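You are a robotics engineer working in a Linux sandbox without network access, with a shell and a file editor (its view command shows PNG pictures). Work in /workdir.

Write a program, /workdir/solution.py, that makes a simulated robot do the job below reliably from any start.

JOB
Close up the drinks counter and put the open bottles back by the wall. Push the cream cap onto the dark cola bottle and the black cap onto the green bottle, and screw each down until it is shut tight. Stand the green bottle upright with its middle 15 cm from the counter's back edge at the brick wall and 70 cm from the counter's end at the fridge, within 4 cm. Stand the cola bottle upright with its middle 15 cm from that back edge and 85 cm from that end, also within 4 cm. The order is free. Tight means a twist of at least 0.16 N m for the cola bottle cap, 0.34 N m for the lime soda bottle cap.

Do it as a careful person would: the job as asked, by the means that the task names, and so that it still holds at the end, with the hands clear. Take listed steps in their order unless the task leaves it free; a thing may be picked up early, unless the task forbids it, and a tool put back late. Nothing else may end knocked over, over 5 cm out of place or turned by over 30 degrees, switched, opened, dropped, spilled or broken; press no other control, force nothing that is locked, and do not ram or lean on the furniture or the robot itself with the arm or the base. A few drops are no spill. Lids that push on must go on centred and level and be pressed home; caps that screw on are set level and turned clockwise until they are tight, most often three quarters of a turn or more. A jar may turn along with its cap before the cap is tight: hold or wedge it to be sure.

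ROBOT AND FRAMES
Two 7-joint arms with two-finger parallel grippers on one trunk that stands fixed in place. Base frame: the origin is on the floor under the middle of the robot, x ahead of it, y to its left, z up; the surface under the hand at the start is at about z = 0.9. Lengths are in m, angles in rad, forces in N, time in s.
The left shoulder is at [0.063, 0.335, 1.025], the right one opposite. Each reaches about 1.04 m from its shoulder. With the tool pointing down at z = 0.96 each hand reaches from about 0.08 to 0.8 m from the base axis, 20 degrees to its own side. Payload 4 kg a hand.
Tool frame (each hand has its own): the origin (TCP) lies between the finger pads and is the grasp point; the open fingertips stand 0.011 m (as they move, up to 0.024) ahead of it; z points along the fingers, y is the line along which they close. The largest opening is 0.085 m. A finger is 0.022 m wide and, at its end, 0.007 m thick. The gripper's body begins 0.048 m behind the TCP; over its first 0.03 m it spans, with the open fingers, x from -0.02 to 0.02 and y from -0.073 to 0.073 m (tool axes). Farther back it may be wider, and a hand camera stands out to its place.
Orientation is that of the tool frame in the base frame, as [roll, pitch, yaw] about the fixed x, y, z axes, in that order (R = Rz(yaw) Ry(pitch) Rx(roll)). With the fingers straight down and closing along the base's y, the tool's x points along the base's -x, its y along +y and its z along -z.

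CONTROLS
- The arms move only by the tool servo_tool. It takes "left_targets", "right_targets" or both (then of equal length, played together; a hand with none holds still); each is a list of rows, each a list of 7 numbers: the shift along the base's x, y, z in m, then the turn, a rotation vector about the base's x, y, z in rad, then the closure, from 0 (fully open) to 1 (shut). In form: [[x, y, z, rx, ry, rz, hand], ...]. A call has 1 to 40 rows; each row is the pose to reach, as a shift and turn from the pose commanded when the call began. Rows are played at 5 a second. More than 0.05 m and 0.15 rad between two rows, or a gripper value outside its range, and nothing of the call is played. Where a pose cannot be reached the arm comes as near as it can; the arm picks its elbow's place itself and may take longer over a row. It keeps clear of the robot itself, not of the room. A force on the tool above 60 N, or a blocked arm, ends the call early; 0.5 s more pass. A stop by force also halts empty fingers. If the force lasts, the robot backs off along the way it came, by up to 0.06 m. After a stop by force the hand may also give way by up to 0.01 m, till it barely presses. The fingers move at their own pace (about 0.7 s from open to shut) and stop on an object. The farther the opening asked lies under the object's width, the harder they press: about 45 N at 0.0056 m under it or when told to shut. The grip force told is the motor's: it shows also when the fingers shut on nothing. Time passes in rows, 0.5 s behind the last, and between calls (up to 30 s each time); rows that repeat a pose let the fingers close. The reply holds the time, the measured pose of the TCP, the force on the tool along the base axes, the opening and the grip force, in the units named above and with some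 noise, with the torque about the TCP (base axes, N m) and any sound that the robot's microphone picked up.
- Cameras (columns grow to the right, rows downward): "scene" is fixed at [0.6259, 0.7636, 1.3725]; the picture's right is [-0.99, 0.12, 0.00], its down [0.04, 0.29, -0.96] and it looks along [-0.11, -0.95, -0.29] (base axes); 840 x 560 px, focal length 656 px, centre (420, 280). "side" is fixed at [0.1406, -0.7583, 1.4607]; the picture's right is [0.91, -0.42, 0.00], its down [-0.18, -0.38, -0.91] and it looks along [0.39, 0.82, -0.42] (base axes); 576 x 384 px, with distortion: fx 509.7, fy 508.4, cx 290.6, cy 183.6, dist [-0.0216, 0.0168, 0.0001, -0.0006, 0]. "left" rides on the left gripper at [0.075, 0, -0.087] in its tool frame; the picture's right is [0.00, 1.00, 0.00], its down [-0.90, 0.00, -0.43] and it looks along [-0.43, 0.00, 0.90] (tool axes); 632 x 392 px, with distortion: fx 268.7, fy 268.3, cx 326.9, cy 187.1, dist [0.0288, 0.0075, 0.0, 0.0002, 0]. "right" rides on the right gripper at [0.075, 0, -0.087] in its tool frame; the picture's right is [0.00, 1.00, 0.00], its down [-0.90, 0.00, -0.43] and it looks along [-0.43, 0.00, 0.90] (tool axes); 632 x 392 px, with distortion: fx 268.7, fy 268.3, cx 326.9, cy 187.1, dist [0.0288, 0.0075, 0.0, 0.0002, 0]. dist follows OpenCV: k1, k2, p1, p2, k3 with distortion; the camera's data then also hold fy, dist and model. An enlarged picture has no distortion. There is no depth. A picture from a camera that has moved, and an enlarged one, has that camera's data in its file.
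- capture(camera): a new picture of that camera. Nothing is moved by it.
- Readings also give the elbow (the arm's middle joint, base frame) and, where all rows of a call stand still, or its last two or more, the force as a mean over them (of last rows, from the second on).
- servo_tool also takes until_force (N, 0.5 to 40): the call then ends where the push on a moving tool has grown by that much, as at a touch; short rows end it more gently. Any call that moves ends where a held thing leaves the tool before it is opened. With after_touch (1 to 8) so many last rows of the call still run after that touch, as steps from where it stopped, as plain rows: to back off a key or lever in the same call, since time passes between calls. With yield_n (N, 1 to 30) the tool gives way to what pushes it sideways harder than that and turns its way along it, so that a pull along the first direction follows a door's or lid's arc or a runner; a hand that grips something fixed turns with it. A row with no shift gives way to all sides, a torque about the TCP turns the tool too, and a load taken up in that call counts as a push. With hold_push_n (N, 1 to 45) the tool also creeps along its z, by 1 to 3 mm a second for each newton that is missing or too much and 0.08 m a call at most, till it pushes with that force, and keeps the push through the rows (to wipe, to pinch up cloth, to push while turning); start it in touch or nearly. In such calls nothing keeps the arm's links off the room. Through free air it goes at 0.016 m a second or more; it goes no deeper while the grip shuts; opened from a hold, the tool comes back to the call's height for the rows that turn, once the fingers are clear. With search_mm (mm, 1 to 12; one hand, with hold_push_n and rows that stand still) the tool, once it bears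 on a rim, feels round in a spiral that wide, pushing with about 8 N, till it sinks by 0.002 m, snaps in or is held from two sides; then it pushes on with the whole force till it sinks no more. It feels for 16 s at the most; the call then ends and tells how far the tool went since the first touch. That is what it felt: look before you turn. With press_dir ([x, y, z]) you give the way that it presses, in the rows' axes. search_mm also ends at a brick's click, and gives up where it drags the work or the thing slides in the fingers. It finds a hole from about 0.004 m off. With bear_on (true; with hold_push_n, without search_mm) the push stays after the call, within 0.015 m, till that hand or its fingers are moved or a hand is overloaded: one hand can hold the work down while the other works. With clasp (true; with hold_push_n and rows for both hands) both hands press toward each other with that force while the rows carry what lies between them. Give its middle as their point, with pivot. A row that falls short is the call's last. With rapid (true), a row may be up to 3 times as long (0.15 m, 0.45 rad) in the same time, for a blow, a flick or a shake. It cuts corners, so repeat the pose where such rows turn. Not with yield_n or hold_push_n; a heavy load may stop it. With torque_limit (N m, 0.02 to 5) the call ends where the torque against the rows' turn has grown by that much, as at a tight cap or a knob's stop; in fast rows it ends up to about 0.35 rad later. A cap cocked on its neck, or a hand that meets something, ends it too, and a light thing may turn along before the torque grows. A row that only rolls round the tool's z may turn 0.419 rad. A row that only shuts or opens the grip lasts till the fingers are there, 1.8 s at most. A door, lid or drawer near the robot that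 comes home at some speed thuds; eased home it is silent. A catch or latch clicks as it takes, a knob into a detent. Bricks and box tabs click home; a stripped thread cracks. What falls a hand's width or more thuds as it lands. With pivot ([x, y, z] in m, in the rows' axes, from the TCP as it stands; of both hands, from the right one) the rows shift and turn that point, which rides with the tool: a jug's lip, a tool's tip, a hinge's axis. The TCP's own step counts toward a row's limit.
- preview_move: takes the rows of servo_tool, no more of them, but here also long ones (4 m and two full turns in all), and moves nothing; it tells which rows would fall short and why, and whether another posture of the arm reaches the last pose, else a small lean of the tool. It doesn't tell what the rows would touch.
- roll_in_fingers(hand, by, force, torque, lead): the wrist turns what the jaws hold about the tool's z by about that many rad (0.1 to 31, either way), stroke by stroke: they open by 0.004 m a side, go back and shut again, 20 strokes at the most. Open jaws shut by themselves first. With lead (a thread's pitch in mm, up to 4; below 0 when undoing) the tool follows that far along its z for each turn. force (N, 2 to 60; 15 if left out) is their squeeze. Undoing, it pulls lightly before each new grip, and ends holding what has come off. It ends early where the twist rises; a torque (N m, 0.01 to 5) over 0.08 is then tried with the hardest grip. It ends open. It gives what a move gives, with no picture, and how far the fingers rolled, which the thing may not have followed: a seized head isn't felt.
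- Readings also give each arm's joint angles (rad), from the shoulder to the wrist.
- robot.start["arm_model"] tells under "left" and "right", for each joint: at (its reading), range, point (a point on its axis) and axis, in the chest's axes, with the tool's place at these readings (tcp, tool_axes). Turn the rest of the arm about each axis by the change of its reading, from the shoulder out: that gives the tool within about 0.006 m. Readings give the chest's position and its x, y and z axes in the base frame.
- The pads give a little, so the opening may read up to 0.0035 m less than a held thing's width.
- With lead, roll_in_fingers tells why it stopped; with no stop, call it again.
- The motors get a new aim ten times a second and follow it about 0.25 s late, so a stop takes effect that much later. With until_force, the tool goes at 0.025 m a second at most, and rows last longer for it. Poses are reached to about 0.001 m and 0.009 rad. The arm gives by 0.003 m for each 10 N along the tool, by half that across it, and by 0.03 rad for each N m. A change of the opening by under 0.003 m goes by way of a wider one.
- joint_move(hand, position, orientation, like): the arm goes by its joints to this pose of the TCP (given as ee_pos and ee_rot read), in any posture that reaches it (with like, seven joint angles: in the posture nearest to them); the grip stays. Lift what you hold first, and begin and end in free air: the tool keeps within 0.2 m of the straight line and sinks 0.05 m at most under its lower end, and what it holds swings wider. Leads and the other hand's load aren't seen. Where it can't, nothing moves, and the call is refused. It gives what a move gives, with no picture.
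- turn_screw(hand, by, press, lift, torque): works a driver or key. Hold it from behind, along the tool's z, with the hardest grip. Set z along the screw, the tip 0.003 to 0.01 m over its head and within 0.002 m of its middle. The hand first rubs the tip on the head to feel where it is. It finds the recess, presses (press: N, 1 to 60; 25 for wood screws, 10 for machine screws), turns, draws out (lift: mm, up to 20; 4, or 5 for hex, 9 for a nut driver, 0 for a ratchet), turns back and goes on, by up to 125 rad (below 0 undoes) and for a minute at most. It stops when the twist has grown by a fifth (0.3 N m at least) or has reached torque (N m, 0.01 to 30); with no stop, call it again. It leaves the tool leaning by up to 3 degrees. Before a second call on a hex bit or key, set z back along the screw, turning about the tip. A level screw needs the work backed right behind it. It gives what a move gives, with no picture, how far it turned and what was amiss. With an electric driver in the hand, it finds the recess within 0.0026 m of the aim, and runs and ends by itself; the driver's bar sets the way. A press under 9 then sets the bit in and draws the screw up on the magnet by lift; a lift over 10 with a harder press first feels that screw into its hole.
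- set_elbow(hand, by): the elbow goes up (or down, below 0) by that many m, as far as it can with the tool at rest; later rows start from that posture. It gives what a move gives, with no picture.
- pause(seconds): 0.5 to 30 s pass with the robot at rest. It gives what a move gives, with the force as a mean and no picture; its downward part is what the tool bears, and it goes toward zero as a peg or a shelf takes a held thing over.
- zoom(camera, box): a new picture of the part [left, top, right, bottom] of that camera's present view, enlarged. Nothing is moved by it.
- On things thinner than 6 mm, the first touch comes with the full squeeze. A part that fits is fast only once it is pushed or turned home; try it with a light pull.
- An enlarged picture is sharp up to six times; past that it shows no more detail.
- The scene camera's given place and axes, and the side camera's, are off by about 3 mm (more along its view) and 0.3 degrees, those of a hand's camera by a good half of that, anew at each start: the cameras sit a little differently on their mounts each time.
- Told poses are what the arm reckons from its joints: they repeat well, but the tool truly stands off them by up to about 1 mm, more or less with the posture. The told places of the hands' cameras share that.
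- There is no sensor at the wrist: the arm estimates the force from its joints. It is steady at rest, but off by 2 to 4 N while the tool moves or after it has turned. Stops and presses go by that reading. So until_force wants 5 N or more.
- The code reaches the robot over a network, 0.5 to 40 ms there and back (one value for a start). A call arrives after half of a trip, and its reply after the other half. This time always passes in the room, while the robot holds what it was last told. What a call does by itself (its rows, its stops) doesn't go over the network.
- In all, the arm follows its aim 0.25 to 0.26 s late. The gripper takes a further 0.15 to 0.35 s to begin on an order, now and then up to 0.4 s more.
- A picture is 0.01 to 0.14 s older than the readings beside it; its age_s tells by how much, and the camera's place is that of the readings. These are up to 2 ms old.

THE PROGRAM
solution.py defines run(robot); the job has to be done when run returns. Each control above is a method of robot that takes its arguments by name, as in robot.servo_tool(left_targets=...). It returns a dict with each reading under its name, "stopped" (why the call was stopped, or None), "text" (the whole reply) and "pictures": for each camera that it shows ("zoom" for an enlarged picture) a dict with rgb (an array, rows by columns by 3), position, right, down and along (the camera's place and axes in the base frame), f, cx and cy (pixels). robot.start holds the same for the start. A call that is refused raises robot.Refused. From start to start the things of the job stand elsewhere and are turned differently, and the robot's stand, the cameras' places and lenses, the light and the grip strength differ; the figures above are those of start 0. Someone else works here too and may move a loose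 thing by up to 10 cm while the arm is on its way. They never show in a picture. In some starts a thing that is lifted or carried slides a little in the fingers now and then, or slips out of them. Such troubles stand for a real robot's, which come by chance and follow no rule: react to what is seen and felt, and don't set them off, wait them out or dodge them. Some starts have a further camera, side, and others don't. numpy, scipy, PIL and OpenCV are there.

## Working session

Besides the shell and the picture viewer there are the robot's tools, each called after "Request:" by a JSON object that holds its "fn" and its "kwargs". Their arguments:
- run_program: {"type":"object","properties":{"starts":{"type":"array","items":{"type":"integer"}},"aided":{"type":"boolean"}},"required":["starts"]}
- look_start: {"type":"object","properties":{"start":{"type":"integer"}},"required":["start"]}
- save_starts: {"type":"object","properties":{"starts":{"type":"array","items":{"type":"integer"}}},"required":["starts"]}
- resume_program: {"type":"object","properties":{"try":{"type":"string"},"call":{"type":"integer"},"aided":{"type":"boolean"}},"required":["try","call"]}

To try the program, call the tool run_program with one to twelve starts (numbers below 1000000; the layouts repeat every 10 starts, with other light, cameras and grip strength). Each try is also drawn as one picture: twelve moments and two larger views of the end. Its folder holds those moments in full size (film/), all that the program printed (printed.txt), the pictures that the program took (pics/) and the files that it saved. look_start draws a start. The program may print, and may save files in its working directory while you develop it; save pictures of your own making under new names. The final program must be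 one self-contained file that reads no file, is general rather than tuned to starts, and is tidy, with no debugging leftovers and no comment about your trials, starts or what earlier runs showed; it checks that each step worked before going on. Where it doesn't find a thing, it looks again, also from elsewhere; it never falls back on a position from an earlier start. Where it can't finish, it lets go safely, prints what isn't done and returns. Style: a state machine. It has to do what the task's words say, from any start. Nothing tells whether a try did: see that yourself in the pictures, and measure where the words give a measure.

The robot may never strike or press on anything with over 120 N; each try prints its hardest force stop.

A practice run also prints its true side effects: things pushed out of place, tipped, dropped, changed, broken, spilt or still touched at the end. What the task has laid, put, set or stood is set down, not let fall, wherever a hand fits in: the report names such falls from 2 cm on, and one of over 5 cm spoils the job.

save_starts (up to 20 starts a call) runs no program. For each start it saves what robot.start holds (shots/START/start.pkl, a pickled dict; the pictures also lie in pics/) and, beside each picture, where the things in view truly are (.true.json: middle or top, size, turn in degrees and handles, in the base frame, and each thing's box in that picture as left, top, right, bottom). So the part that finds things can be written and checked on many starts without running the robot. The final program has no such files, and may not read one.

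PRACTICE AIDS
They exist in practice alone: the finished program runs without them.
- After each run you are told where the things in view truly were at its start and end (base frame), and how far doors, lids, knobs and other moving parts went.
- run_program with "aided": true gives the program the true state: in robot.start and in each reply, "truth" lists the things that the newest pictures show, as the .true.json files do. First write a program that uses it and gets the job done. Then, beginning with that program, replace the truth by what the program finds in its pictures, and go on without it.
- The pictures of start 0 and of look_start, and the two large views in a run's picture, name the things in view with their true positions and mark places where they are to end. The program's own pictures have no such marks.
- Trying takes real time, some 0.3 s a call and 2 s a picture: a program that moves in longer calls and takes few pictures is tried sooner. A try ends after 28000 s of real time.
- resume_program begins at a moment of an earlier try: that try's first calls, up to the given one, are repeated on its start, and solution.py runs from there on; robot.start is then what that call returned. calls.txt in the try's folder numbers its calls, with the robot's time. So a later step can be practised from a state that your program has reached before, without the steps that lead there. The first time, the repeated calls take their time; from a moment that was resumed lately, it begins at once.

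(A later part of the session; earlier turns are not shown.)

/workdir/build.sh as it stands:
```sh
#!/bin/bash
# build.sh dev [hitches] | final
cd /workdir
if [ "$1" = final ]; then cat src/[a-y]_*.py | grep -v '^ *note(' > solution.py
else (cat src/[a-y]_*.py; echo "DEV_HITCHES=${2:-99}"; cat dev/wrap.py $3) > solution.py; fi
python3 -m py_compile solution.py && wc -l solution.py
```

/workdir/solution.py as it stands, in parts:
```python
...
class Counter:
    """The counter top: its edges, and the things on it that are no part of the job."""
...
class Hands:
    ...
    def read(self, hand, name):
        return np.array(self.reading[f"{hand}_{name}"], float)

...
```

Request:
{"fn": "run_program", "kwargs": {"starts": [70,71,72,74,75,76,77,79], "aided": true}}

```text
start 70: the program ran to its end; ended at 767 s after 350 calls; force stops 0; side effects: none; picture: runs/044_start70/film.png
truly, at the start (base frame, m): cola bottle middle [0.54, 0.111, 0.987], turned 59.0 degrees; lime soda bottle middle [0.599, -0.095, 0.998], turned 37.0 degrees; counter top [0.61, 0.137, 0.9], turned -90.0 degrees; cola bottle cap middle [0.41, 0.09, 0.907], turned -90.0 degrees; lime soda bottle cap middle [0.41, -0.27, 0.907], turned -90.0 degrees; stirrer tub lid middle [0.579, -0.311, 0.904], turned -90.0 degrees
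truly, at the end (base frame, m): cola bottle middle [0.904, 0.033, 0.987], turned -15.0 degrees; lime soda bottle middle [0.9, -0.117, 0.998], turned 76.0 degrees; counter top [0.61, 0.137, 0.9], turned -90.0 degrees; coffee jar lid middle [0.8, 0.335, 1.053], turned -90.0 degrees; mug middle [0.65, 0.35, 0.947], turned -110.0 degrees; stirrer tub lid middle [0.579, -0.311, 0.904], turned -90.0 degrees; coffee jar middle [0.8, 0.335, 0.981], turned -90.0 degrees; cola bottle cap middle [0.904, 0.033, 1.071], turned 14.0 degrees; coffee stirrer middle [0.718, -0.383, 0.958], turned 105.0 degrees; coffee stirrer middle [0.715, -0.392, 0.958], turned 126.0 degrees; coffee stirrer middle [0.71, -0.405, 0.96], turned 160.0 degrees; coffee stirrer middle [0.728, -0.372, 0.958], turned 84.0 degrees; coffee stirrer middle [0.714, -0.403, 0.959], turned 136.0 degrees; coffee stirrer middle [0.725, -0.382, 0.956], turned 110.0 degrees; coffee stirrer middle [0.722, -0.389, 0.957], turned 133.0 degrees; coffee stirrer middle [0.74, -0.365, 0.959], turned 58.0 degrees
truly, parts that move: kettle lid turns from 0 (shut) to 82 (open) degrees: -0 at the start, -0 to -0 on the way, -0 at the end; kettle switch turns from 0 (shut) to 14 (open) degrees: 0 at the start, 0 to 0 on the way, 0 at the end; top wide unit drawer slides from 0 (shut) to 685 (open) mm: 0 at the start, 0 to 0 on the way, 0 at the end; outlet test button slides from 0 (shut) to 2 (open) mm: 0 at the start, 0 to 0 on the way, 0 at the end; outlet reset button slides from 0 (shut) to 2 (open) mm: 0 at the start, 0 to 0 on the way, 0 at the end
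Not done: the black cap is not tight on the green bottle.
Not done: the cream cap is not tight on the cola bottle.
--- job

start 71: the program ran to its end; ended at 857 s after 395 calls; force stops 0; side effects: none; picture: runs/044_start71/film.png
truly, at the start (base frame, m): cola bottle middle [0.525, 0.186, 0.987], turned -92.0 degrees; lime soda bottle middle [0.496, 0.085, 0.998], turned 103.0 degrees; counter top [0.61, 0.137, 0.9], turned -90.0 degrees; lime soda bottle cap middle [0.41, -0.099, 0.907], turned -90.0 degrees; cola bottle cap middle [0.41, 0.261, 0.907], turned -90.0 degrees; stirrer tub lid middle [0.579, -0.311, 0.904], turned -90.0 degrees; paper cup middle [0.55, 0.48, 0.956], turned -90.0 degrees
truly, at the end (base frame, m): cola bottle middle [0.891, 0.023, 0.987], turned -49.0 degrees; lime soda bottle middle [0.88, -0.11, 0.998], turned -172.0 degrees; counter top [0.61, 0.137, 0.9], turned -90.0 degrees; lime soda bottle cap middle [0.88, -0.11, 1.092], turned 92.0 degrees; stirrer tub lid middle [0.579, -0.311, 0.904], turned -90.0 degrees; coffee stirrer middle [0.741, -0.362, 0.959], turned 52.0 degrees; coffee stirrer middle [0.728, -0.372, 0.958], turned 84.0 degrees; coffee stirrer middle [0.74, -0.365, 0.959], turned 58.0 degrees; coffee stirrer middle [0.718, -0.383, 0.958], turned 105.0 degrees; mug middle [0.65, 0.35, 0.947], turned -110.0 degrees; coffee stirrer middle [0.736, -0.373, 0.956], turned 93.0 degrees; coffee stirrer middle [0.725, -0.382, 0.956], turned 110.0 degrees; coffee stirrer middle [0.746, -0.367, 0.957], turned 58.0 degrees; coffee stirrer middle [0.715, -0.392, 0.958], turned 126.0 degrees; coffee stirrer middle [0.757, -0.365, 0.958], turned 28.0 degrees; coffee stirrer middle [0.71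, -0.405, 0.96], turned 160.0 degrees
truly, parts that move: kettle lid turns from 0 (shut) to 82 (open) degrees: -0 at the start, -0 to -0 on the way, -0 at the end; kettle switch turns from 0 (shut) to 14 (open) degrees: 0 at the start, 0 to 0 on the way, 0 at the end
Not done: the black cap is not tight on the green bottle.
Not done: the cream cap is not tight on the cola bottle.
--- job

start 72: the program ran to its end; ended at 727 s after 340 calls; force stops 0; side effects: none; picture: runs/044_start72/film.png
truly, at the start (base frame, m): cola bottle middle [0.285, -0.159, 0.987], turned 67.0 degrees; lime soda bottle middle [0.402, -0.277, 0.998], turned 120.0 degrees; counter top [0.61, 0.087, 0.9], turned -90.0 degrees; lime soda bottle cap middle [0.328, -0.26, 0.907], turned -90.0 degrees; cola bottle cap middle [0.328, 0.1, 0.907], turned -90.0 degrees; stirrer tub lid middle [0.579, -0.361, 0.904], turned -90.0 degrees; straw dispenser lid middle [0.503, -0.588, 0.914], turned -117.0 degrees
truly, at the end (base frame, m): cola bottle middle [0.907, -0.023, 0.987], turned 45.0 degrees; lime soda bottle middle [0.904, -0.173, 0.998], turned -156.0 degrees; counter top [0.61, 0.087, 0.9], turned -90.0 degrees; coffee jar lid middle [0.8, 0.285, 1.053], turned -90.0 degrees; mug middle [0.65, 0.3, 0.947], turned -110.0 degrees; coffee jar middle [0.8, 0.285, 0.981], turned -90.0 degrees; stirrer tub lid middle [0.579, -0.361, 0.904], turned -90.0 degrees; paper cup middle [0.55, 0.43, 0.956], turned -90.0 degrees; cola bottle cap middle [0.907, -0.023, 1.071], turned -91.0 degrees; coffee stirrer middle [0.718, -0.433, 0.958], turned 105.0 degrees; coffee stirrer middle [0.728, -0.422, 0.958], turned 84.0 degrees; coffee stirrer middle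 [0.715, -0.442, 0.958], turned 126.0 degrees; coffee stirrer middle [0.741, -0.412, 0.959], turned 52.0 degrees; coffee stirrer middle [0.74, -0.415, 0.959], turned 58.0 degrees; coffee stirrer middle [0.71, -0.455, 0.96], turned 160.0 degrees; coffee stirrer middle [0.725, -0.432, 0.956], turned 110.0 degrees
truly, parts that move: kettle lid turns from 0 (shut) to 82 (open) degrees: -0 at the start, -0 to -0 on the way, -0 at the end; kettle switch turns from 0 (shut) to 14 (open) degrees: 0 at the start, 0 to 0 on the way, 0 at the end
Not done: the black cap is not tight on the green bottle.
Not done: the cream cap is not tight on the cola bottle.
Not done: the cola bottle was not seen standing at its place by the wall.
--- job

start 74: the program ran to its end; ended at 766 s after 352 calls; force stops 0; side effects: none; picture: runs/044_start74/film.png
truly, at the start (base frame, m): cola bottle middle [0.366, 0.096, 0.987], turned -27.0 degrees; lime soda bottle middle [0.667, 0.078, 0.998], turned -17.0 degrees; counter top [0.61, 0.087, 0.9], turned -90.0 degrees; cola bottle cap middle [0.41, 0.2, 0.907], turned -90.0 degrees; lime soda bottle cap middle [0.41, -0.16, 0.907], turned -90.0 degrees; paper cup middle [0.55, 0.43, 0.956], turned -90.0 degrees; mug middle [0.65, 0.3, 0.947], turned -110.0 degrees
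truly, at the end (base frame, m): cola bottle middle [0.898, -0.024, 0.987], turned -99.0 degrees; lime soda bottle middle [0.893, -0.17, 0.998], turned -84.0 degrees; counter top [0.61, 0.087, 0.9], turned -90.0 degrees; lime soda bottle cap middle [0.893, -0.17, 1.092], turned 108.0 degrees; paper cup middle [0.55, 0.43, 0.956], turned -90.0 degrees; mug middle [0.65, 0.3, 0.947], turned -110.0 degrees; stirrer tub lid middle [0.579, -0.361, 0.904], turned -90.0 degrees; cola bottle cap middle [0.898, -0.024, 1.071], turned -53.0 degrees; coffee jar lid middle [0.8, 0.285, 1.053], turned -90.0 degrees; coffee stirrer middle [0.741, -0.412, 0.959], turned 52.0 degrees; coffee stirrer middle [0.74, -0.415, 0.959], turned 58.0 degrees; coffee stirrer middle [0.728, -0.422, 0.958], turned 84.0 degrees; water bottle cap middle [0.939, -0.274, 1.104], turned -85.0 degrees; coffee stirrer middle [0.718, -0.433, 0.958], turned 105.0 degrees; coffee stirrer middle [0.746, -0.417, 0.957], turned 58.0 degrees; coffee stirrer middle [0.736, -0.423, 0.956], turned 93.0 degrees
truly, parts that move: second wide unit drawer slides from 0 (shut) to 685 (open) mm: 0 at the start, 0 to 0 on the way, 0 at the end; kettle switch turns from 0 (shut) to 14 (open) degrees: 0 at the start, 0 to 0 on the way, 0 at the end; kettle lid turns from 0 (shut) to 82 (open) degrees: -0 at the start, -0 to -0 on the way, -0 at the end
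Not done: the black cap is not tight on the green bottle.
Not done: the cream cap is not tight on the cola bottle.
--- job

start 75: the program ran to its end; ended at 744 s after 345 calls; force stops 0; side effects: none; picture: runs/044_start75/film.png
truly, at the start (base frame, m): cola bottle middle [0.545, -0.027, 0.987], turned -152.0 degrees; lime soda bottle middle [0.397, -0.304, 0.998], turned 64.0 degrees; counter top [0.61, 0.137, 0.9], turned -90.0 degrees; lime soda bottle cap middle [0.329, -0.21, 0.907], turned -90.0 degrees; cola bottle cap middle [0.329, 0.15, 0.907], turned -90.0 degrees; stirrer tub lid middle [0.579, -0.311, 0.904], turned -90.0 degrees; straw dispenser lid middle [0.503, -0.538, 0.914], turned -117.0 degrees; coffee stirrer middle [0.71, -0.405, 0.96], turned 160.0 degrees; coffee stirrer middle [0.715, -0.392, 0.958], turned 126.0 degrees; coffee stirrer middle [0.718, -0.383, 0.958], turned 105.0 degrees; coffee stirrer middle [0.714, -0.403, 0.959], turned 136.0 degrees; coffee stirrer middle [0.722, -0.389, 0.957], turned 133.0 degrees; coffee stirrer middle [0.728, -0.372, 0.958], turned 84.0 degrees; coffee stirrer middle [0.725, -0.382, 0.956], turned 110.0 degrees; coffee stirrer middle [0.72, -0.399, 0.957], turned 144.0 degrees
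truly, at the end (base frame, m): cola bottle middle [0.904, 0.029, 0.987], turned 80.0 degrees; lime soda bottle middle [0.897, -0.123, 0.998], turned 152.0 degrees; counter top [0.61, 0.137, 0.9], turned -90.0 degrees; stirrer tub lid middle [0.579, -0.311, 0.904], turned -90.0 degrees; water bottle cap middle [0.858, -0.324, 1.104], turned -85.0 degrees; lime soda bottle cap middle [0.897, -0.123, 1.092], turned 32.0 degrees; coffee stirrer middle [0.741, -0.362, 0.959], turned 52.0 degrees; coffee stirrer middle [0.728, -0.372, 0.958], turned 84.0 degrees; coffee stirrer middle [0.74, -0.365, 0.959], turned 58.0 degrees; coffee stirrer middle [0.718, -0.383, 0.958], turned 105.0 degrees; mug middle [0.65, 0.35, 0.947], turned -110.0 degrees; coffee stirrer middle [0.736, -0.373, 0.956], turned 93.0 degrees; coffee stirrer middle [0.725, -0.382, 0.956], turned 110.0 degrees; coffee stirrer middle [0.746, -0.367, 0.957], turned 58.0 degrees; coffee stirrer middle [0.715, -0.392, 0.958], turned 126.0 degrees; coffee stirrer middle [0.731, -0.382, 0.955], turned 113.0 degrees
truly, parts that move: kettle lid turns from 0 (shut) to 82 (open) degrees: -0 at the start, -0 to -0 on the way, -0 at the end; kettle switch turns from 0 (shut) to 14 (open) degrees: 0 at the start, 0 to 0 on the way, 0 at the end; second wide unit drawer slides from 0 (shut) to 685 (open) mm: 0 at the start, 0 to 0 on the way, 0 at the end
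Not done: the black cap is not tight on the green bottle.
Not done: the cream cap is not tight on the cola bottle.
--- job

start 76: the program ran to its end; ended at 839 s after 389 calls; force stops 0; side effects: none; picture: runs/044_start76/film.png
truly, at the start (base frame, m): cola bottle middle [0.641, 0.153, 0.987], turned -71.0 degrees; lime soda bottle middle [0.408, -0.005, 0.998], turned -56.0 degrees; counter top [0.61, 0.237, 0.9], turned -90.0 degrees; cola bottle cap middle [0.41, 0.196, 0.907], turned -90.0 degrees; lime soda bottle cap middle [0.41, -0.164, 0.907], turned -90.0 degrees; stirrer tub lid middle [0.579, -0.211, 0.904], turned -90.0 degrees
truly, at the end (base frame, m): cola bottle middle [0.901, 0.132, 0.987], turned -92.0 degrees; lime soda bottle middle [0.902, -0.018, 0.998], turned 32.0 degrees; counter top [0.61, 0.237, 0.9], turned -90.0 degrees; stirrer tub lid middle [0.579, -0.211, 0.904], turned -90.0 degrees; coffee stirrer middle [0.718, -0.283, 0.958], turned 105.0 degrees; coffee stirrer middle [0.728, -0.272, 0.958], turned 84.0 degrees; coffee stirrer middle [0.715, -0.292, 0.958], turned 126.0 degrees; coffee stirrer middle [0.71, -0.305, 0.96], turned 160.0 degrees; coffee stirrer middle [0.74, -0.265, 0.959], turned 58.0 degrees; coffee stirrer middle [0.741, -0.262, 0.959], turned 52.0 degrees; coffee stirrer middle [0.725, -0.282, 0.956], turned 110.0 degrees; coffee stirrer middle [0.722, -0.289, 0.957], turned 133.0 degrees; coffee stirrer middle [0.714, -0.303, 0.959], turned 136.0 degrees; coffee stirrer middle [0.736, -0.273, 0.956], turned 93.0 degrees; coffee stirrer middle [0.72, -0.299, 0.957], turned 144.0 degrees; coffee stirrer middle [0.742, -0.27, 0.956], turned 45.0 degrees
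truly, parts that move: front dispenser knob turns from 0 (shut) to 165 (open) degrees: 0 at the start, 0 to 0 on the way, 0 at the end; top wide unit drawer slides from 0 (shut) to 685 (open) mm: 0 at the start, 0 to 0 on the way, 0 at the end; second wide unit drawer slides from 0 (shut) to 685 (open) mm: 0 at the start, 0 to 0 on the way, 0 at the end
Not done: the black cap is not tight on the green bottle.
Not done: the cream cap is not tight on the cola bottle.
--- job

start 77: the program ran to its end; ended at 713 s after 339 calls; force stops 0; side effects: none; picture: runs/044_start77/film.png
truly, at the start (base frame, m): cola bottle middle [0.394, -0.026, 0.987], turned -146.0 degrees; lime soda bottle middle [0.425, -0.207, 0.998], turned -78.0 degrees; counter top [0.61, 0.137, 0.9], turned -90.0 degrees; lime soda bottle cap middle [0.362, -0.21, 0.907], turned -90.0 degrees; cola bottle cap middle [0.362, 0.15, 0.907], turned -90.0 degrees; stirrer tub lid middle [0.579, -0.311, 0.904], turned -90.0 degrees
truly, at the end (base frame, m): cola bottle middle [0.899, 0.025, 0.987], turned 94.0 degrees; lime soda bottle middle [0.901, -0.128, 0.998], turned 0.0 degrees; counter top [0.61, 0.137, 0.9], turned -90.0 degrees; coffee jar lid middle [0.8, 0.335, 1.053], turned -90.0 degrees; mug middle [0.65, 0.35, 0.947], turned -110.0 degrees; stirrer tub lid middle [0.579, -0.311, 0.904], turned -90.0 degrees; coffee jar middle [0.8, 0.335, 0.981], turned -90.0 degrees; cola bottle cap middle [0.899, 0.025, 1.071], turned -64.0 degrees; coffee stirrer middle [0.718, -0.383, 0.958], turned 105.0 degrees; coffee stirrer middle [0.715, -0.392, 0.958], turned 126.0 degrees; coffee stirrer middle [0.71, -0.405, 0.96], turned 160.0 degrees; paper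 cup middle [0.55, 0.48, 0.956], turned -90.0 degrees; coffee stirrer middle [0.728, -0.372, 0.958], turned 84.0 degrees; coffee stirrer middle [0.714, -0.403, 0.959], turned 136.0 degrees; coffee stirrer middle [0.725, -0.382, 0.956], turned 110.0 degrees; coffee stirrer middle [0.722, -0.389, 0.957], turned 133.0 degrees
truly, parts that move: kettle lid turns from 0 (shut) to 82 (open) degrees: -0 at the start, -0 to -0 on the way, -0 at the end; kettle switch turns from 0 (shut) to 14 (open) degrees: 0 at the start, 0 to 0 on the way, 0 at the end
Not done: the black cap is not tight on the green bottle.
Not done: the cream cap is not tight on the cola bottle.
--- job

start 79: the program ran to its end; ended at 771 s after 348 calls; force stops 0; side effects: none; picture: runs/044_start79/film.png
truly, at the start (base frame, m): cola bottle middle [0.518, 0.062, 0.987], turned -165.0 degrees; lime soda bottle middle [0.635, 0.037, 0.998], turned 14.0 degrees; counter top [0.61, 0.187, 0.9], turned -90.0 degrees; lime soda bottle cap middle [0.41, -0.195, 0.907], turned -90.0 degrees; cola bottle cap middle [0.41, 0.165, 0.907], turned -90.0 degrees; stirrer tub lid middle [0.579, -0.261, 0.904], turned -90.0 degrees
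truly, at the end (base frame, m): cola bottle middle [0.898, 0.079, 0.987], turned -86.0 degrees; lime soda bottle middle [0.898, -0.07, 0.998], turned 32.0 degrees; counter top [0.61, 0.187, 0.9], turned -90.0 degrees; stirrer tub lid middle [0.579, -0.261, 0.904], turned -90.0 degrees; coffee jar lid middle [0.8, 0.385, 1.053], turned -90.0 degrees; cola bottle cap middle [0.898, 0.079, 1.071], turned 6.0 degrees; mug middle [0.65, 0.4, 0.947], turned -110.0 degrees; coffee stirrer middle [0.71, -0.355, 0.96], turned 160.0 degrees; coffee stirrer middle [0.718, -0.333, 0.958], turned 105.0 degrees; coffee stirrer middle [0.715, -0.342, 0.958], turned 126.0 degrees; coffee stirrer middle [0.714, -0.353, 0.959], turned 136.0 degrees; coffee stirrer middle [0.728, -0.322, 0.958], turned 84.0 degrees; coffee stirrer middle [0.722, -0.339, 0.957], turned 133.0 degrees; coffee stirrer middle [0.725, -0.332, 0.956], turned 110.0 degrees; coffee stirrer middle [0.72, -0.349, 0.957], turned 144.0 degrees; coffee stirrer middle [0.74, -0.315, 0.959], turned 58.0 degrees
truly, parts that move: kettle lid turns from 0 (shut) to 82 (open) degrees: -0 at the start, -0 to -0 on the way, -0 at the end; top wide unit drawer slides from 0 (shut) to 685 (open) mm: 0 at the start, 0 to 0 on the way, 0 at the end; second wide unit drawer slides from 0 (shut) to 685 (open) mm: 0 at the start, 0 to 0 on the way, 0 at the end; front dispenser knob turns from 0 (shut) to 165 (open) degrees: 0 at the start, 0 to 0 on the way, 0 at the end
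Not done: the black cap is not tight on the green bottle.
Not done: the cream cap is not tight on the cola bottle.
--- job
```

```bash
cd /workdir && for d in runs/044_*; do echo "== $d: twists $(grep '# twist' $d/log.txt | awk '{print $3}' | tr '\n' ' ') | $(grep 'T cola bottle cap' $d/log.txt | tail -1 | cut -c8-) | $(grep 'T lime soda bottle cap' $d/log.txt | tail -1| cut -c8-)"; grep -iE 'crack|thud' $d/log.txt | head -2; done
./build.sh final; awk 'length>120{print FILENAME": "FNR}' solution.py; grep -n 'note(\|truth\|open(' solution.py
python3 - <<'E'
import ast,re,collections
src=open('/workdir/solution.py').read(); t=ast.parse(src)
words=collections.Counter(re.findall(r'[A-Za-z_][A-Za-z_0-9]*',src))
for n in ast.walk(t):
    if isinstance(n,(ast.FunctionDef,ast.ClassDef)) and words[n.name]<2: print('unused def',n.name)
    if isinstance(n,ast.FunctionDef):
        st={x.id for x in ast.walk(n) if isinstance(x,ast.Name) and isinstance(x.ctx,ast.Store)}|{a.arg for a in n.args.args}
        ld={x.id for x in ast.walk(n) if isinstance(x,ast.Name) and isinstance(x.ctx,ast.Load)}
        if st-ld-{'_','self'}: print(n.name,'unused',st-ld-{'_','self'})
for n in t.body:
    if isinstance(n,ast.Assign):
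        for x in ast.walk(n.targets[0]):
            if isinstance(x,ast.Name) and words[x.id]<2: print('unused const',x.id)
for m in re.finditer(r'\n+# -----',src): print(m.group().count('\n')-1,end=' ')
print(repr(src[-60:]))
E
```

```text
== runs/044_start70: twists 0.545 0.78  |  cola bottle cap [0.904, 0.033, 1.071] yaw 14.0 tilt 0 |  lime soda bottle cap [0.9, -0.117, 1.092] yaw 103.0 tilt 0
== runs/044_start71: twists 0.61 0.675  |  cola bottle cap [0.891, 0.023, 1.071] yaw -17.0 tilt 0 |  lime soda bottle cap [0.88, -0.11, 1.092] yaw 92.0 tilt 0
== runs/044_start72: twists 0.735 0.555  |  cola bottle cap [0.907, -0.023, 1.071] yaw -91.0 tilt 0 |  lime soda bottle cap [0.904, -0.173, 1.092] yaw -117.0 tilt 0
== runs/044_start74: twists 0.53 0.635  |  cola bottle cap [0.898, -0.024, 1.071] yaw -53.0 tilt 0 |  lime soda bottle cap [0.893, -0.17, 1.092] yaw 108.0 tilt 0
== runs/044_start75: twists 0.235 0.375 0.59  |  cola bottle cap [0.904, 0.029, 1.071] yaw -32.0 tilt 0 |  lime soda bottle cap [0.897, -0.123, 1.092] yaw 32.0 tilt 0
== runs/044_start76: twists 0.825 0.9  |  cola bottle cap [0.901, 0.132, 1.071] yaw -91.0 tilt 0 |  lime soda bottle cap [0.902, -0.018, 1.092] yaw 109.0 tilt 0
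== runs/044_start77: twists 1.085 0.78  |  cola bottle cap [0.899, 0.025, 1.071] yaw -64.0 tilt 0 |  lime soda bottle cap [0.901, -0.128, 1.092] yaw 47.0 tilt 0
== runs/044_start79: twists 0.69 0.625  |  cola bottle cap [0.898, 0.079, 1.071] yaw 6.0 tilt 0 |  lime soda bottle cap [0.898, -0.07, 1.092] yaw 125.0 tilt 0
1486 solution.py
2 2 1 2 2 2 'r, "moment")[2]) / 2\n\n\ndef run(robot):\n    Job(robot).run()\n'
```

```bash
cd /workdir && head -3 src/c_counter.py | cat -A | cut -c1-60; tail -3 src/b_view.py | cat -A | cut -c1-80; sed -i '1i\\' src/c_counter.py && ./build.sh final && python3 - <<'E'
import re
src=open('/workdir/solution.py').read()
print([m.group().count('\n')-1 for m in re.finditer(r'\n+# -----',src)])
E
cp solution.py tmp/solution_045.py; rm -rf src_045; cp -r src src_045
```

```text
# ----------------------------------------------------------
$
def find_wall(first, second):$
    note("lean", lean, contrast, upright)$
    return lean if contrast > upright + 0.2 else 0.0$
$
1487 solution.py
[2, 2, 2, 2, 2, 2]
```

Request:
{"fn": "run_program", "kwargs": {"starts": [100,211,322,433,544,655,766,877,988,1099]}}

```text
start 100: the program ran to its end; ended at 456 s after 217 calls; force stops 0; side effects: none; picture: runs/045_start100/film.png
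truly, at the start (base frame, m): cola bottle middle [0.54, 0.111, 0.987], turned 59.0 degrees; lime soda bottle middle [0.599, -0.095, 0.998], turned 37.0 degrees; counter top [0.61, 0.137, 0.9], turned -90.0 degrees; cola bottle cap middle [0.41, 0.09, 0.907], turned -90.0 degrees; lime soda bottle cap middle [0.41, -0.27, 0.907], turned -90.0 degrees; stirrer tub lid middle [0.579, -0.311, 0.904], turned -90.0 degrees
truly, at the end (base frame, m): cola bottle middle [0.899, 0.028, 0.987], turned -6.0 degrees; lime soda bottle middle [0.898, -0.122, 0.998], turned 54.0 degrees; counter top [0.61, 0.137, 0.9], turned -90.0 degrees; coffee jar lid middle [0.8, 0.335, 1.053], turned -90.0 degrees; mug middle [0.65, 0.35, 0.947], turned -110.0 degrees; stirrer tub lid middle [0.579, -0.311, 0.904], turned -90.0 degrees; coffee jar middle [0.8, 0.335, 0.981], turned -90.0 degrees; cola bottle cap middle [0.899, 0.028, 1.071], turned -168.0 degrees; coffee stirrer middle [0.718, -0.383, 0.958], turned 105.0 degrees; paper cup middle [0.55, 0.48, 0.956], turned -90.0 degrees; coffee stirrer middle [0.715, -0.392, 0.958], turned 126.0 degrees; coffee stirrer middle [0.71, -0.405, 0.96], turned 160.0 degrees; coffee stirrer middle [0.728, -0.372, 0.958], turned 84.0 degrees; coffee stirrer middle [0.714, -0.403, 0.959], turned 136.0 degrees; coffee stirrer middle [0.725, -0.382, 0.956], turned 110.0 degrees; coffee stirrer middle [0.722, -0.389, 0.957], turned 133.0 degrees
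truly, parts that move: kettle lid turns from 0 (shut) to 82 (open) degrees: -0 at the start, -0 to -0 on the way, -0 at the end; kettle switch turns from 0 (shut) to 14 (open) degrees: 0 at the start, 0 to 0 on the way, 0 at the end

start 211: the program ran to its end; ended at 550 s after 266 calls; force stops 0; side effects: none; picture: runs/045_start211/film.png
truly, at the start (base frame, m): cola bottle middle [0.525, 0.186, 0.987], turned -92.0 degrees; lime soda bottle middle [0.496, 0.085, 0.998], turned 103.0 degrees; counter top [0.61, 0.137, 0.9], turned -90.0 degrees; lime soda bottle cap middle [0.41, -0.099, 0.907], turned -90.0 degrees; cola bottle cap middle [0.41, 0.261, 0.907], turned -90.0 degrees; stirrer tub lid middle [0.579, -0.311, 0.904], turned -90.0 degrees
truly, at the end (base frame, m): cola bottle middle [0.895, 0.031, 0.987], turned -116.0 degrees; lime soda bottle middle [0.896, -0.108, 0.998], turned 49.0 degrees; counter top [0.61, 0.137, 0.9], turned -90.0 degrees; coffee jar lid middle [0.8, 0.335, 1.053], turned -90.0 degrees; mug middle [0.65, 0.35, 0.947], turned -110.0 degrees; stirrer tub lid middle [0.579, -0.311, 0.904], turned -90.0 degrees; cola bottle cap middle [0.895, 0.031, 1.071], turned -44.0 degrees; coffee jar middle [0.8, 0.335, 0.981], turned -90.0 degrees; coffee stirrer middle [0.718, -0.383, 0.958], turned 105.0 degrees; coffee stirrer middle [0.715, -0.392, 0.958], turned 126.0 degrees; paper cup middle [0.55, 0.48, 0.956], turned -90.0 degrees; coffee stirrer middle [0.71, -0.405, 0.96], turned 160.0 degrees; coffee stirrer middle [0.728, -0.372, 0.958], turned 84.0 degrees; coffee stirrer middle [0.714, -0.403, 0.959], turned 136.0 degrees; coffee stirrer middle [0.725, -0.382, 0.956], turned 110.0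 degrees; coffee stirrer middle [0.722, -0.389, 0.957], turned 133.0 degrees
truly, parts that move: kettle lid turns from 0 (shut) to 82 (open) degrees: -0 at the start, -0 to -0 on the way, -0 at the end; kettle switch turns from 0 (shut) to 14 (open) degrees: 0 at the start, 0 to 0 on the way, 0 at the end; top wide unit drawer slides from 0 (shut) to 685 (open) mm: 0 at the start, 0 to 0 on the way, 0 at the end; second wide unit drawer slides from 0 (shut) to 685 (open) mm: 0 at the start, 0 to 0 on the way, 0 at the end; outlet reset button slides from 0 (shut) to 2 (open) mm: 0 at the start, 0 to 0 on the way, 0 at the end; outlet test button slides from 0 (shut) to 2 (open) mm: 0 at the start, 0 to 0 on the way, 0 at the end

start 322: the program ran to its end; ended at 466 s after 220 calls; force stops 0; side effects: none; picture: runs/045_start322/film.png
truly, at the start (base frame, m): cola bottle middle [0.285, -0.159, 0.987], turned 67.0 degrees; lime soda bottle middle [0.402, -0.277, 0.998], turned 120.0 degrees; counter top [0.61, 0.087, 0.9], turned -90.0 degrees; cola bottle cap middle [0.328, 0.1, 0.907], turned -90.0 degrees; lime soda bottle cap middle [0.328, -0.26, 0.907], turned -90.0 degrees; stirrer tub lid middle [0.579, -0.361, 0.904], turned -90.0 degrees
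truly, at the end (base frame, m): cola bottle middle [0.893, -0.021, 0.987], turned 148.0 degrees; lime soda bottle middle [0.891, -0.172, 0.998], turned -179.0 degrees; counter top [0.61, 0.087, 0.9], turned -90.0 degrees; lime soda bottle cap middle [0.891, -0.172, 1.092], turned -118.0 degrees; paper cup middle [0.55, 0.43, 0.956], turned -90.0 degrees; mug middle [0.65, 0.3, 0.947], turned -110.0 degrees; stirrer tub lid middle [0.579, -0.361, 0.904], turned -90.0 degrees; water bottle cap middle [0.857, -0.374, 1.104], turned -85.0 degrees; cola bottle cap middle [0.893, -0.021, 1.071], turned 36.0 degrees; coffee jar lid middle [0.8, 0.285, 1.053], turned -90.0 degrees; coffee stirrer middle [0.741, -0.412, 0.959], turned 52.0 degrees; coffee stirrer middle [0.74, -0.415, 0.959], turned 58.0 degrees; coffee stirrer middle [0.728, -0.422, 0.958], turned 84.0 degrees; coffee stirrer middle [0.718, -0.433, 0.958], turned 105.0 degrees; coffee stirrer middle [0.746, -0.417, 0.957], turned 58.0 degrees; coffee stirrer middle [0.736, -0.423, 0.956], turned 93.0 degrees
truly, parts that move: kettle lid turns from 0 (shut) to 82 (open) degrees: -0 at the start, -0 to -0 on the way, -0 at the end; kettle switch turns from 0 (shut) to 14 (open) degrees: 0 at the start, 0 to 0 on the way, 0 at the end

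start 433: the program ran to its end; ended at 457 s after 216 calls; force stops 0; side effects: none; picture: runs/045_start433/film.png
truly, at the start (base frame, m): cola bottle middle [0.491, 0.109, 0.987], turned 138.0 degrees; lime soda bottle middle [0.673, 0.061, 0.998], turned 42.0 degrees; counter top [0.66, 0.137, 0.9], turned -90.0 degrees; lime soda bottle cap middle [0.46, -0.094, 0.907], turned -90.0 degrees; cola bottle cap middle [0.46, 0.266, 0.907], turned -90.0 degrees; stirrer tub lid middle [0.629, -0.311, 0.904], turned -90.0 degrees
truly, at the end (base frame, m): cola bottle middle [0.956, 0.025, 0.987], turned 104.0 degrees; lime soda bottle middle [0.955, -0.105, 0.998], turned 49.0 degrees; counter top [0.66, 0.137, 0.9], turned -90.0 degrees; stirrer tub lid middle [0.629, -0.311, 0.904], turned -90.0 degrees; coffee stirrer middle [0.778, -0.372, 0.958], turned 84.0 degrees; coffee stirrer middle [0.768, -0.383, 0.958], turned 105.0 degrees; coffee stirrer middle [0.791, -0.362, 0.959], turned 52.0 degrees; coffee stirrer middle [0.79, -0.365, 0.959], turned 58.0 degrees; coffee stirrer middle [0.765, -0.392, 0.958], turned 126.0 degrees; coffee stirrer middle [0.775, -0.383, 0.956], turned 110.0 degrees; coffee stirrer middle [0.786, -0.373, 0.956], turned 93.0 degrees; coffee stirrer middle [0.772, -0.389, 0.957], turned 133.0 degrees; coffee stirrer middle [0.792, -0.37, 0.956], turned 45.0 degrees; coffee stirrer middle [0.76, -0.405, 0.96], turned 160.0 degrees; coffee stirrer middle [0.796, -0.367, 0.957], turned 58.0 degrees; paper cup middle [0.6, 0.48, 0.956], turned -90.0 degrees
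truly, parts that move: top wide unit drawer slides from 0 (shut) to 685 (open) mm: 0 at the start, 0 to 0 on the way, 0 at the end; second wide unit drawer slides from 0 (shut) to 685 (open) mm: 0 at the start, 0 to 0 on the way, 0 at the end; kettle switch turns from 0 (shut) to 14 (open) degrees: 0 at the start, 0 to 0 on the way, 0 at the end; kettle lid turns from 0 (shut) to 82 (open) degrees: -0 at the start, -0 to -0 on the way, -0 at the end

start 544: the program ran to its end; ended at 534 s after 257 calls; force stops 0; side effects: none; picture: runs/045_start544/film.png
truly, at the start (base frame, m): cola bottle middle [0.366, 0.096, 0.987], turned -27.0 degrees; lime soda bottle middle [0.667, 0.078, 0.998], turned -17.0 degrees; counter top [0.61, 0.087, 0.9], turned -90.0 degrees; lime soda bottle cap middle [0.41, -0.16, 0.907], turned -90.0 degrees; cola bottle cap middle [0.41, 0.2, 0.907], turned -90.0 degrees; paper cup middle [0.55, 0.43, 0.956], turned -90.0 degrees; stirrer tub lid middle [0.579, -0.361, 0.904], turned -90.0 degrees; mug middle [0.65, 0.3, 0.947], turned -110.0 degrees
truly, at the end (base frame, m): cola bottle middle [0.895, -0.026, 0.987], turned -98.0 degrees; lime soda bottle middle [0.895, -0.17, 0.998], turned -32.0 degrees; counter top [0.61, 0.087, 0.9], turned -90.0 degrees; lime soda bottle cap middle [0.895, -0.17, 1.092], turned 92.0 degrees; paper cup middle [0.55, 0.43, 0.956], turned -90.0 degrees; mug middle [0.65, 0.3, 0.947], turned -110.0 degrees; stirrer tub lid middle [0.579, -0.361, 0.904], turned -90.0 degrees; cola bottle cap middle [0.895, -0.026, 1.071], turned -86.0 degrees; coffee jar lid middle [0.8, 0.285, 1.053], turned -90.0 degrees; coffee stirrer middle [0.741, -0.412, 0.959], turned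 52.0 degrees; coffee stirrer middle [0.74, -0.415, 0.959], turned 58.0 degrees; coffee stirrer middle [0.728, -0.422, 0.958], turned 84.0 degrees; water bottle cap middle [0.939, -0.274, 1.104], turned -85.0 degrees; coffee stirrer middle [0.718, -0.433, 0.958], turned 105.0 degrees; coffee stirrer middle [0.746, -0.417, 0.957], turned 58.0 degrees; coffee stirrer middle [0.736, -0.423, 0.956], turned 93.0 degrees
truly, parts that move: kettle switch turns from 0 (shut) to 14 (open) degrees: 0 at the start, 0 to 0 on the way, 0 at the end; kettle lid turns from 0 (shut) to 82 (open) degrees: -0 at the start, -0 to -0 on the way, -0 at the end

start 655: the program ran to its end; ended at 627 s after 306 calls; force stops 0; side effects: none; picture: runs/045_start655/film.png
truly, at the start (base frame, m): cola bottle middle [0.545, -0.027, 0.987], turned -152.0 degrees; lime soda bottle middle [0.397, -0.304, 0.998], turned 64.0 degrees; counter top [0.61, 0.137, 0.9], turned -90.0 degrees; cola bottle cap middle [0.329, 0.15, 0.907], turned -90.0 degrees; lime soda bottle cap middle [0.329, -0.21, 0.907], turned -90.0 degrees; stirrer tub lid middle [0.579, -0.311, 0.904], turned -90.0 degrees; straw dispenser lid middle [0.503, -0.538, 0.914], turned -117.0 degrees; coffee stirrer middle [0.71, -0.405, 0.96], turned 160.0 degrees; coffee stirrer middle [0.715, -0.392, 0.958], turned 126.0 degrees; coffee stirrer middle [0.718, -0.383, 0.958], turned 105.0 degrees; coffee stirrer middle [0.714, -0.403, 0.959], turned 136.0 degrees; coffee stirrer middle [0.717, -0.403, 0.959], turned 142.0 degrees; coffee stirrer middle [0.722, -0.389, 0.957], turned 133.0 degrees; coffee stirrer middle [0.728, -0.372, 0.958], turned 84.0 degrees; coffee stirrer middle [0.72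, -0.399, 0.957], turned 144.0 degrees; coffee stirrer middle [0.725, -0.382, 0.956], turned 110.0 degrees
truly, at the end (base frame, m): cola bottle middle [0.906, 0.028, 0.987], turned -147.0 degrees; lime soda bottle middle [0.908, -0.123, 0.998], turned 126.0 degrees; counter top [0.61, 0.137, 0.9], turned -90.0 degrees; stirrer tub lid middle [0.579, -0.311, 0.904], turned -90.0 degrees; water bottle cap middle [0.858, -0.324, 1.104], turned -85.0 degrees; lime soda bottle cap middle [0.908, -0.123, 1.092], turned 59.0 degrees; coffee stirrer middle [0.741, -0.362, 0.959], turned 52.0 degrees; coffee stirrer middle [0.728, -0.372, 0.958], turned 84.0 degrees; coffee stirrer middle [0.74, -0.365, 0.959], turned 58.0 degrees; coffee stirrer middle [0.718, -0.383, 0.958], turned 105.0 degrees; mug middle [0.65, 0.35, 0.947], turned -110.0 degrees; coffee stirrer middle [0.736, -0.373, 0.956], turned 93.0 degrees; coffee stirrer middle [0.725, -0.382, 0.956], turned 110.0 degrees; coffee stirrer middle [0.746, -0.367, 0.957], turned 58.0 degrees; coffee stirrer middle [0.742, -0.37, 0.956], turned 45.0 degrees; coffee stirrer middle [0.715, -0.392, 0.958], turned 126.0 degrees
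truly, parts that move: top wide unit drawer slides from 0 (shut) to 685 (open) mm: 0 at the start, 0 to 0 on the way, 0 at the end; second wide unit drawer slides from 0 (shut) to 685 (open) mm: 0 at the start, 0 to 0 on the way, 0 at the end; kettle switch turns from 0 (shut) to 14 (open) degrees: 0 at the start, 0 to 0 on the way, 0 at the end; kettle lid turns from 0 (shut) to 82 (open) degrees: -0 at the start, -0 to -0 on the way, -0 at the end

start 766: the program ran to its end; ended at 433 s after 208 calls; force stops 0; side effects: none; picture: runs/045_start766/film.png
truly, at the start (base frame, m): cola bottle middle [0.641, 0.153, 0.987], turned -71.0 degrees; lime soda bottle middle [0.408, -0.005, 0.998], turned -56.0 degrees; counter top [0.61, 0.237, 0.9], turned -90.0 degrees; cola bottle cap middle [0.41, 0.196, 0.907], turned -90.0 degrees; lime soda bottle cap middle [0.41, -0.164, 0.907], turned -90.0 degrees; stirrer tub lid middle [0.579, -0.211, 0.904], turned -90.0 degrees
truly, at the end (base frame, m): cola bottle middle [0.902, 0.136, 0.987], turned -68.0 degrees; lime soda bottle middle [0.903, -0.017, 0.998], turned 30.0 degrees; counter top [0.61, 0.237, 0.9], turned -90.0 degrees; stirrer tub lid middle [0.579, -0.211, 0.904], turned -90.0 degrees; cola bottle cap middle [0.902, 0.136, 1.071], turned -10.0 degrees; coffee stirrer middle [0.71, -0.305, 0.96], turned 160.0 degrees; coffee stirrer middle [0.715, -0.292, 0.958], turned 126.0 degrees; coffee stirrer middle [0.714, -0.303, 0.959], turned 136.0 degrees; coffee stirrer middle [0.718, -0.283, 0.958], turned 105.0 degrees; straw dispenser lid middle [0.503, -0.438, 0.914], turned -117.0 degrees; coffee stirrer middle [0.722, -0.289, 0.957], turned 133.0 degrees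; coffee stirrer middle [0.72, -0.299, 0.957], turned 144.0 degrees; coffee stirrer middle [0.728, -0.272, 0.958], turned 84.0 degrees; coffee stirrer middle [0.725, -0.282, 0.956], turned 110.0 degrees; coffee jar lid middle [0.8, 0.435, 1.053], turned -90.0 degrees; coffee stirrer middle [0.731, -0.282, 0.955], turned 113.0 degrees
truly, parts that move: front dispenser knob turns from 0 (shut) to 165 (open) degrees: 0 at the start, 0 to 0 on the way, 0 at the end; outlet test button slides from 0 (shut) to 2 (open) mm: 0 at the start, 0 to 0 on the way, 0 at the end; outlet reset button slides from 0 (shut) to 2 (open) mm: 0 at the start, 0 to 0 on the way, 0 at the end

start 877: the program ran to its end; ended at 551 s after 261 calls; force stops 0; side effects: none; picture: runs/045_start877/film.png
truly, at the start (base frame, m): cola bottle middle [0.394, -0.026, 0.987], turned -146.0 degrees; lime soda bottle middle [0.425, -0.207, 0.998], turned -78.0 degrees; counter top [0.61, 0.137, 0.9], turned -90.0 degrees; lime soda bottle cap middle [0.362, -0.21, 0.907], turned -90.0 degrees; cola bottle cap middle [0.362, 0.15, 0.907], turned -90.0 degrees; stirrer tub lid middle [0.579, -0.311, 0.904], turned -90.0 degrees
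truly, at the end (base frame, m): cola bottle middle [0.898, 0.028, 0.987], turned -148.0 degrees; lime soda bottle middle [0.887, -0.117, 0.998], turned 2.0 degrees; counter top [0.61, 0.137, 0.9], turned -90.0 degrees; coffee jar lid middle [0.8, 0.335, 1.053], turned -90.0 degrees; mug middle [0.65, 0.35, 0.947], turned -110.0 degrees; stirrer tub lid middle [0.579, -0.311, 0.904], turned -90.0 degrees; coffee jar middle [0.8, 0.335, 0.981], turned -90.0 degrees; cola bottle cap middle [0.898, 0.028, 1.071], turned -84.0 degrees; coffee stirrer middle [0.718, -0.383, 0.958], turned 105.0 degrees; paper cup middle [0.55, 0.48, 0.956], turned -90.0 degrees; coffee stirrer middle [0.715, -0.392, 0.958], turned 126.0 degrees; coffee stirrer middle [0.71, -0.405, 0.96], turned 160.0 degrees; coffee stirrer middle [0.728, -0.372, 0.958], turned 84.0 degrees; coffee stirrer middle [0.714, -0.403, 0.959], turned 136.0 degrees; coffee stirrer middle [0.725, -0.382, 0.956], turned 110.0 degrees; coffee stirrer middle [0.722, -0.389, 0.957], turned 133.0 degrees
truly, parts that move: kettle lid turns from 0 (shut) to 82 (open) degrees: -0 at the start, -0 to -0 on the way, -0 at the end; kettle switch turns from 0 (shut) to 14 (open) degrees: 0 at the start, 0 to 0 on the way, 0 at the end; second wide unit drawer slides from 0 (shut) to 685 (open) mm: 0 at the start, 0 to 0 on the way, 0 at the end

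start 988: the program ran to its end; ended at 453 s after 216 calls; force stops 0; side effects: none; picture: runs/045_start988/film.png
truly, at the start (base frame, m): cola bottle middle [0.635, 0.024, 0.987], turned 79.0 degrees; lime soda bottle middle [0.516, -0.025, 0.998], turned 92.0 degrees; counter top [0.61, 0.087, 0.9], turned -90.0 degrees; lime soda bottle cap middle [0.348, -0.26, 0.907], turned -90.0 degrees; cola bottle cap middle [0.348, 0.1, 0.907], turned -90.0 degrees; stirrer tub lid middle [0.579, -0.361, 0.904], turned -90.0 degrees
truly, at the end (base frame, m): cola bottle middle [0.902, -0.02, 0.987], turned 15.0 degrees; lime soda bottle middle [0.899, -0.172, 0.998], turned 94.0 degrees; counter top [0.61, 0.087, 0.9], turned -90.0 degrees; coffee jar lid middle [0.8, 0.285, 1.053], turned -90.0 degrees; mug middle [0.65, 0.3, 0.947], turned -110.0 degrees; coffee jar middle [0.8, 0.285, 0.981], turned -90.0 degrees; stirrer tub lid middle [0.579, -0.361, 0.904], turned -90.0 degrees; paper cup middle [0.55, 0.43, 0.956], turned -90.0 degrees; cola bottle cap middle [0.902, -0.02, 1.071], turned -80.0 degrees; coffee stirrer middle [0.718, -0.433, 0.958], turned 105.0 degrees; coffee stirrer middle [0.728, -0.422, 0.958], turned 84.0 degrees; coffee stirrer middle [0.715, -0.442, 0.958], turned 126.0 degrees; coffee stirrer middle [0.741, -0.412, 0.959], turned 52.0 degrees; coffee stirrer middle [0.74, -0.415, 0.959], turned 58.0 degrees; coffee stirrer middle [0.71, -0.455, 0.96], turned 160.0 degrees; coffee stirrer middle [0.725, -0.432, 0.956], turned 110.0 degrees
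truly, parts that move: kettle lid turns from 0 (shut) to 82 (open) degrees: -0 at the start, -0 to -0 on the way, -0 at the end; kettle switch turns from 0 (shut) to 14 (open) degrees: 0 at the start, 0 to 0 on the way, 0 at the end; top wide unit drawer slides from 0 (shut) to 685 (open) mm: 0 at the start, 0 to 0 on the way, 0 at the end; second wide unit drawer slides from 0 (shut) to 685 (open) mm: 0 at the start, 0 to 0 on the way, 0 at the end

start 1099: the program ran to its end; ended at 446 s after 216 calls; force stops 0; side effects: none; picture: runs/045_start1099/film.png
truly, at the start (base frame, m): cola bottle middle [0.518, 0.062, 0.987], turned -165.0 degrees; lime soda bottle middle [0.635, 0.037, 0.998], turned 14.0 degrees; counter top [0.61, 0.188, 0.9], turned -90.0 degrees; cola bottle cap middle [0.41, 0.165, 0.907], turned -90.0 degrees; lime soda bottle cap middle [0.41, -0.195, 0.907], turned -90.0 degrees; stirrer tub lid middle [0.579, -0.26, 0.904], turned -90.0 degrees
truly, at the end (base frame, m): cola bottle middle [0.905, 0.081, 0.987], turned -134.0 degrees; lime soda bottle middle [0.902, -0.07, 0.998], turned 75.0 degrees; counter top [0.61, 0.188, 0.9], turned -90.0 degrees; stirrer tub lid middle [0.579, -0.26, 0.904], turned -90.0 degrees; coffee stirrer middle [0.728, -0.321, 0.958], turned 84.0 degrees; coffee stirrer middle [0.718, -0.333, 0.958], turned 105.0 degrees; coffee stirrer middle [0.741, -0.312, 0.959], turned 52.0 degrees; coffee stirrer middle [0.74, -0.315, 0.959], turned 58.0 degrees; coffee stirrer middle [0.715, -0.342, 0.958], turned 126.0 degrees; coffee stirrer middle [0.725, -0.332, 0.956], turned 110.0 degrees; coffee stirrer middle [0.736, -0.323, 0.956], turned 93.0 degrees; coffee stirrer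 middle [0.722, -0.339, 0.957], turned 133.0 degrees; coffee stirrer middle [0.71, -0.355, 0.96], turned 160.0 degrees; coffee stirrer middle [0.742, -0.32, 0.956], turned 45.0 degrees; coffee stirrer middle [0.746, -0.317, 0.957], turned 58.0 degrees; coffee stirrer middle [0.714, -0.352, 0.959], turned 136.0 degrees
truly, parts that move: outlet test button slides from 0 (shut) to 2 (open) mm: 0 at the start, 0 to 0 on the way, 0 at the end; outlet reset button slides from 0 (shut) to 2 (open) mm: 0 at the start, 0 to 0 on the way, 0 at the end; kettle lid turns from 0 (shut) to 82 (open) degrees: -0 at the start, -0 to -0 on the way, -0 at the end
```

```bash
cd /workdir && cat tmp/ends.py; python3 tmp/ends.py tmp/ends045.png runs/045_*; wc -c runs/045_*/printed.txt; ls runs/045_start655 runs/045_start655/pics | head -30; sed -n 1,6p runs/045_start655/calls.txt | cut -c1-250
```

```text
import sys, glob, cv2, numpy as np
out, dirs = sys.argv[1], sys.argv[2:]
tiles=[]
for d in dirs:
    im=cv2.imread(sorted(glob.glob(d+'/film/*.png'))[-1]); h,w=im.shape[:2]
    t=cv2.resize(im,(480,int(480*h/w)),interpolation=cv2.INTER_AREA)[:320]
    t=np.pad(t,((0,320-t.shape[0]),(0,0),(0,0)))
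    cv2.putText(t,d.split('_')[-1],(5,20),0,0.6,(0,255,255),2); tiles.append(t)
while len(tiles)%4: tiles.append(np.zeros_like(tiles[0]))
cv2.imwrite(out,np.vstack([np.hstack(tiles[i:i+4]) for i in range(0,len(tiles),4)]))
0 runs/045_start100/printed.txt
0 runs/045_start1099/printed.txt
0 runs/045_start211/printed.txt
0 runs/045_start322/printed.txt
0 runs/045_start433/printed.txt
0 runs/045_start544/printed.txt
0 runs/045_start655/printed.txt
0 runs/045_start766/printed.txt
0 runs/045_start877/printed.txt
0 runs/045_start988/printed.txt
0 total
runs/045_start655:
calls.txt
film
film.png
pics
printed.txt
solution.py

runs/045_start655/pics:
000_left.json
000_left.png
000_right.json
000_right.png
000_scene.json
000_scene.png
000_side.json
000_side.png
004_left.json
004_left.png
006_left.json
006_left.png
009_left.json
009_left.png
013_right.json
013_right.png
015_right.json
015_right.png
018_right.json
018_right.png
021_right.json
1 1.5 s servo_tool
2 10.1 s joint_move
3 10.1 s capture
4 12.7 s joint_move
5 12.7 s capture
6 17.9 s joint_move
```

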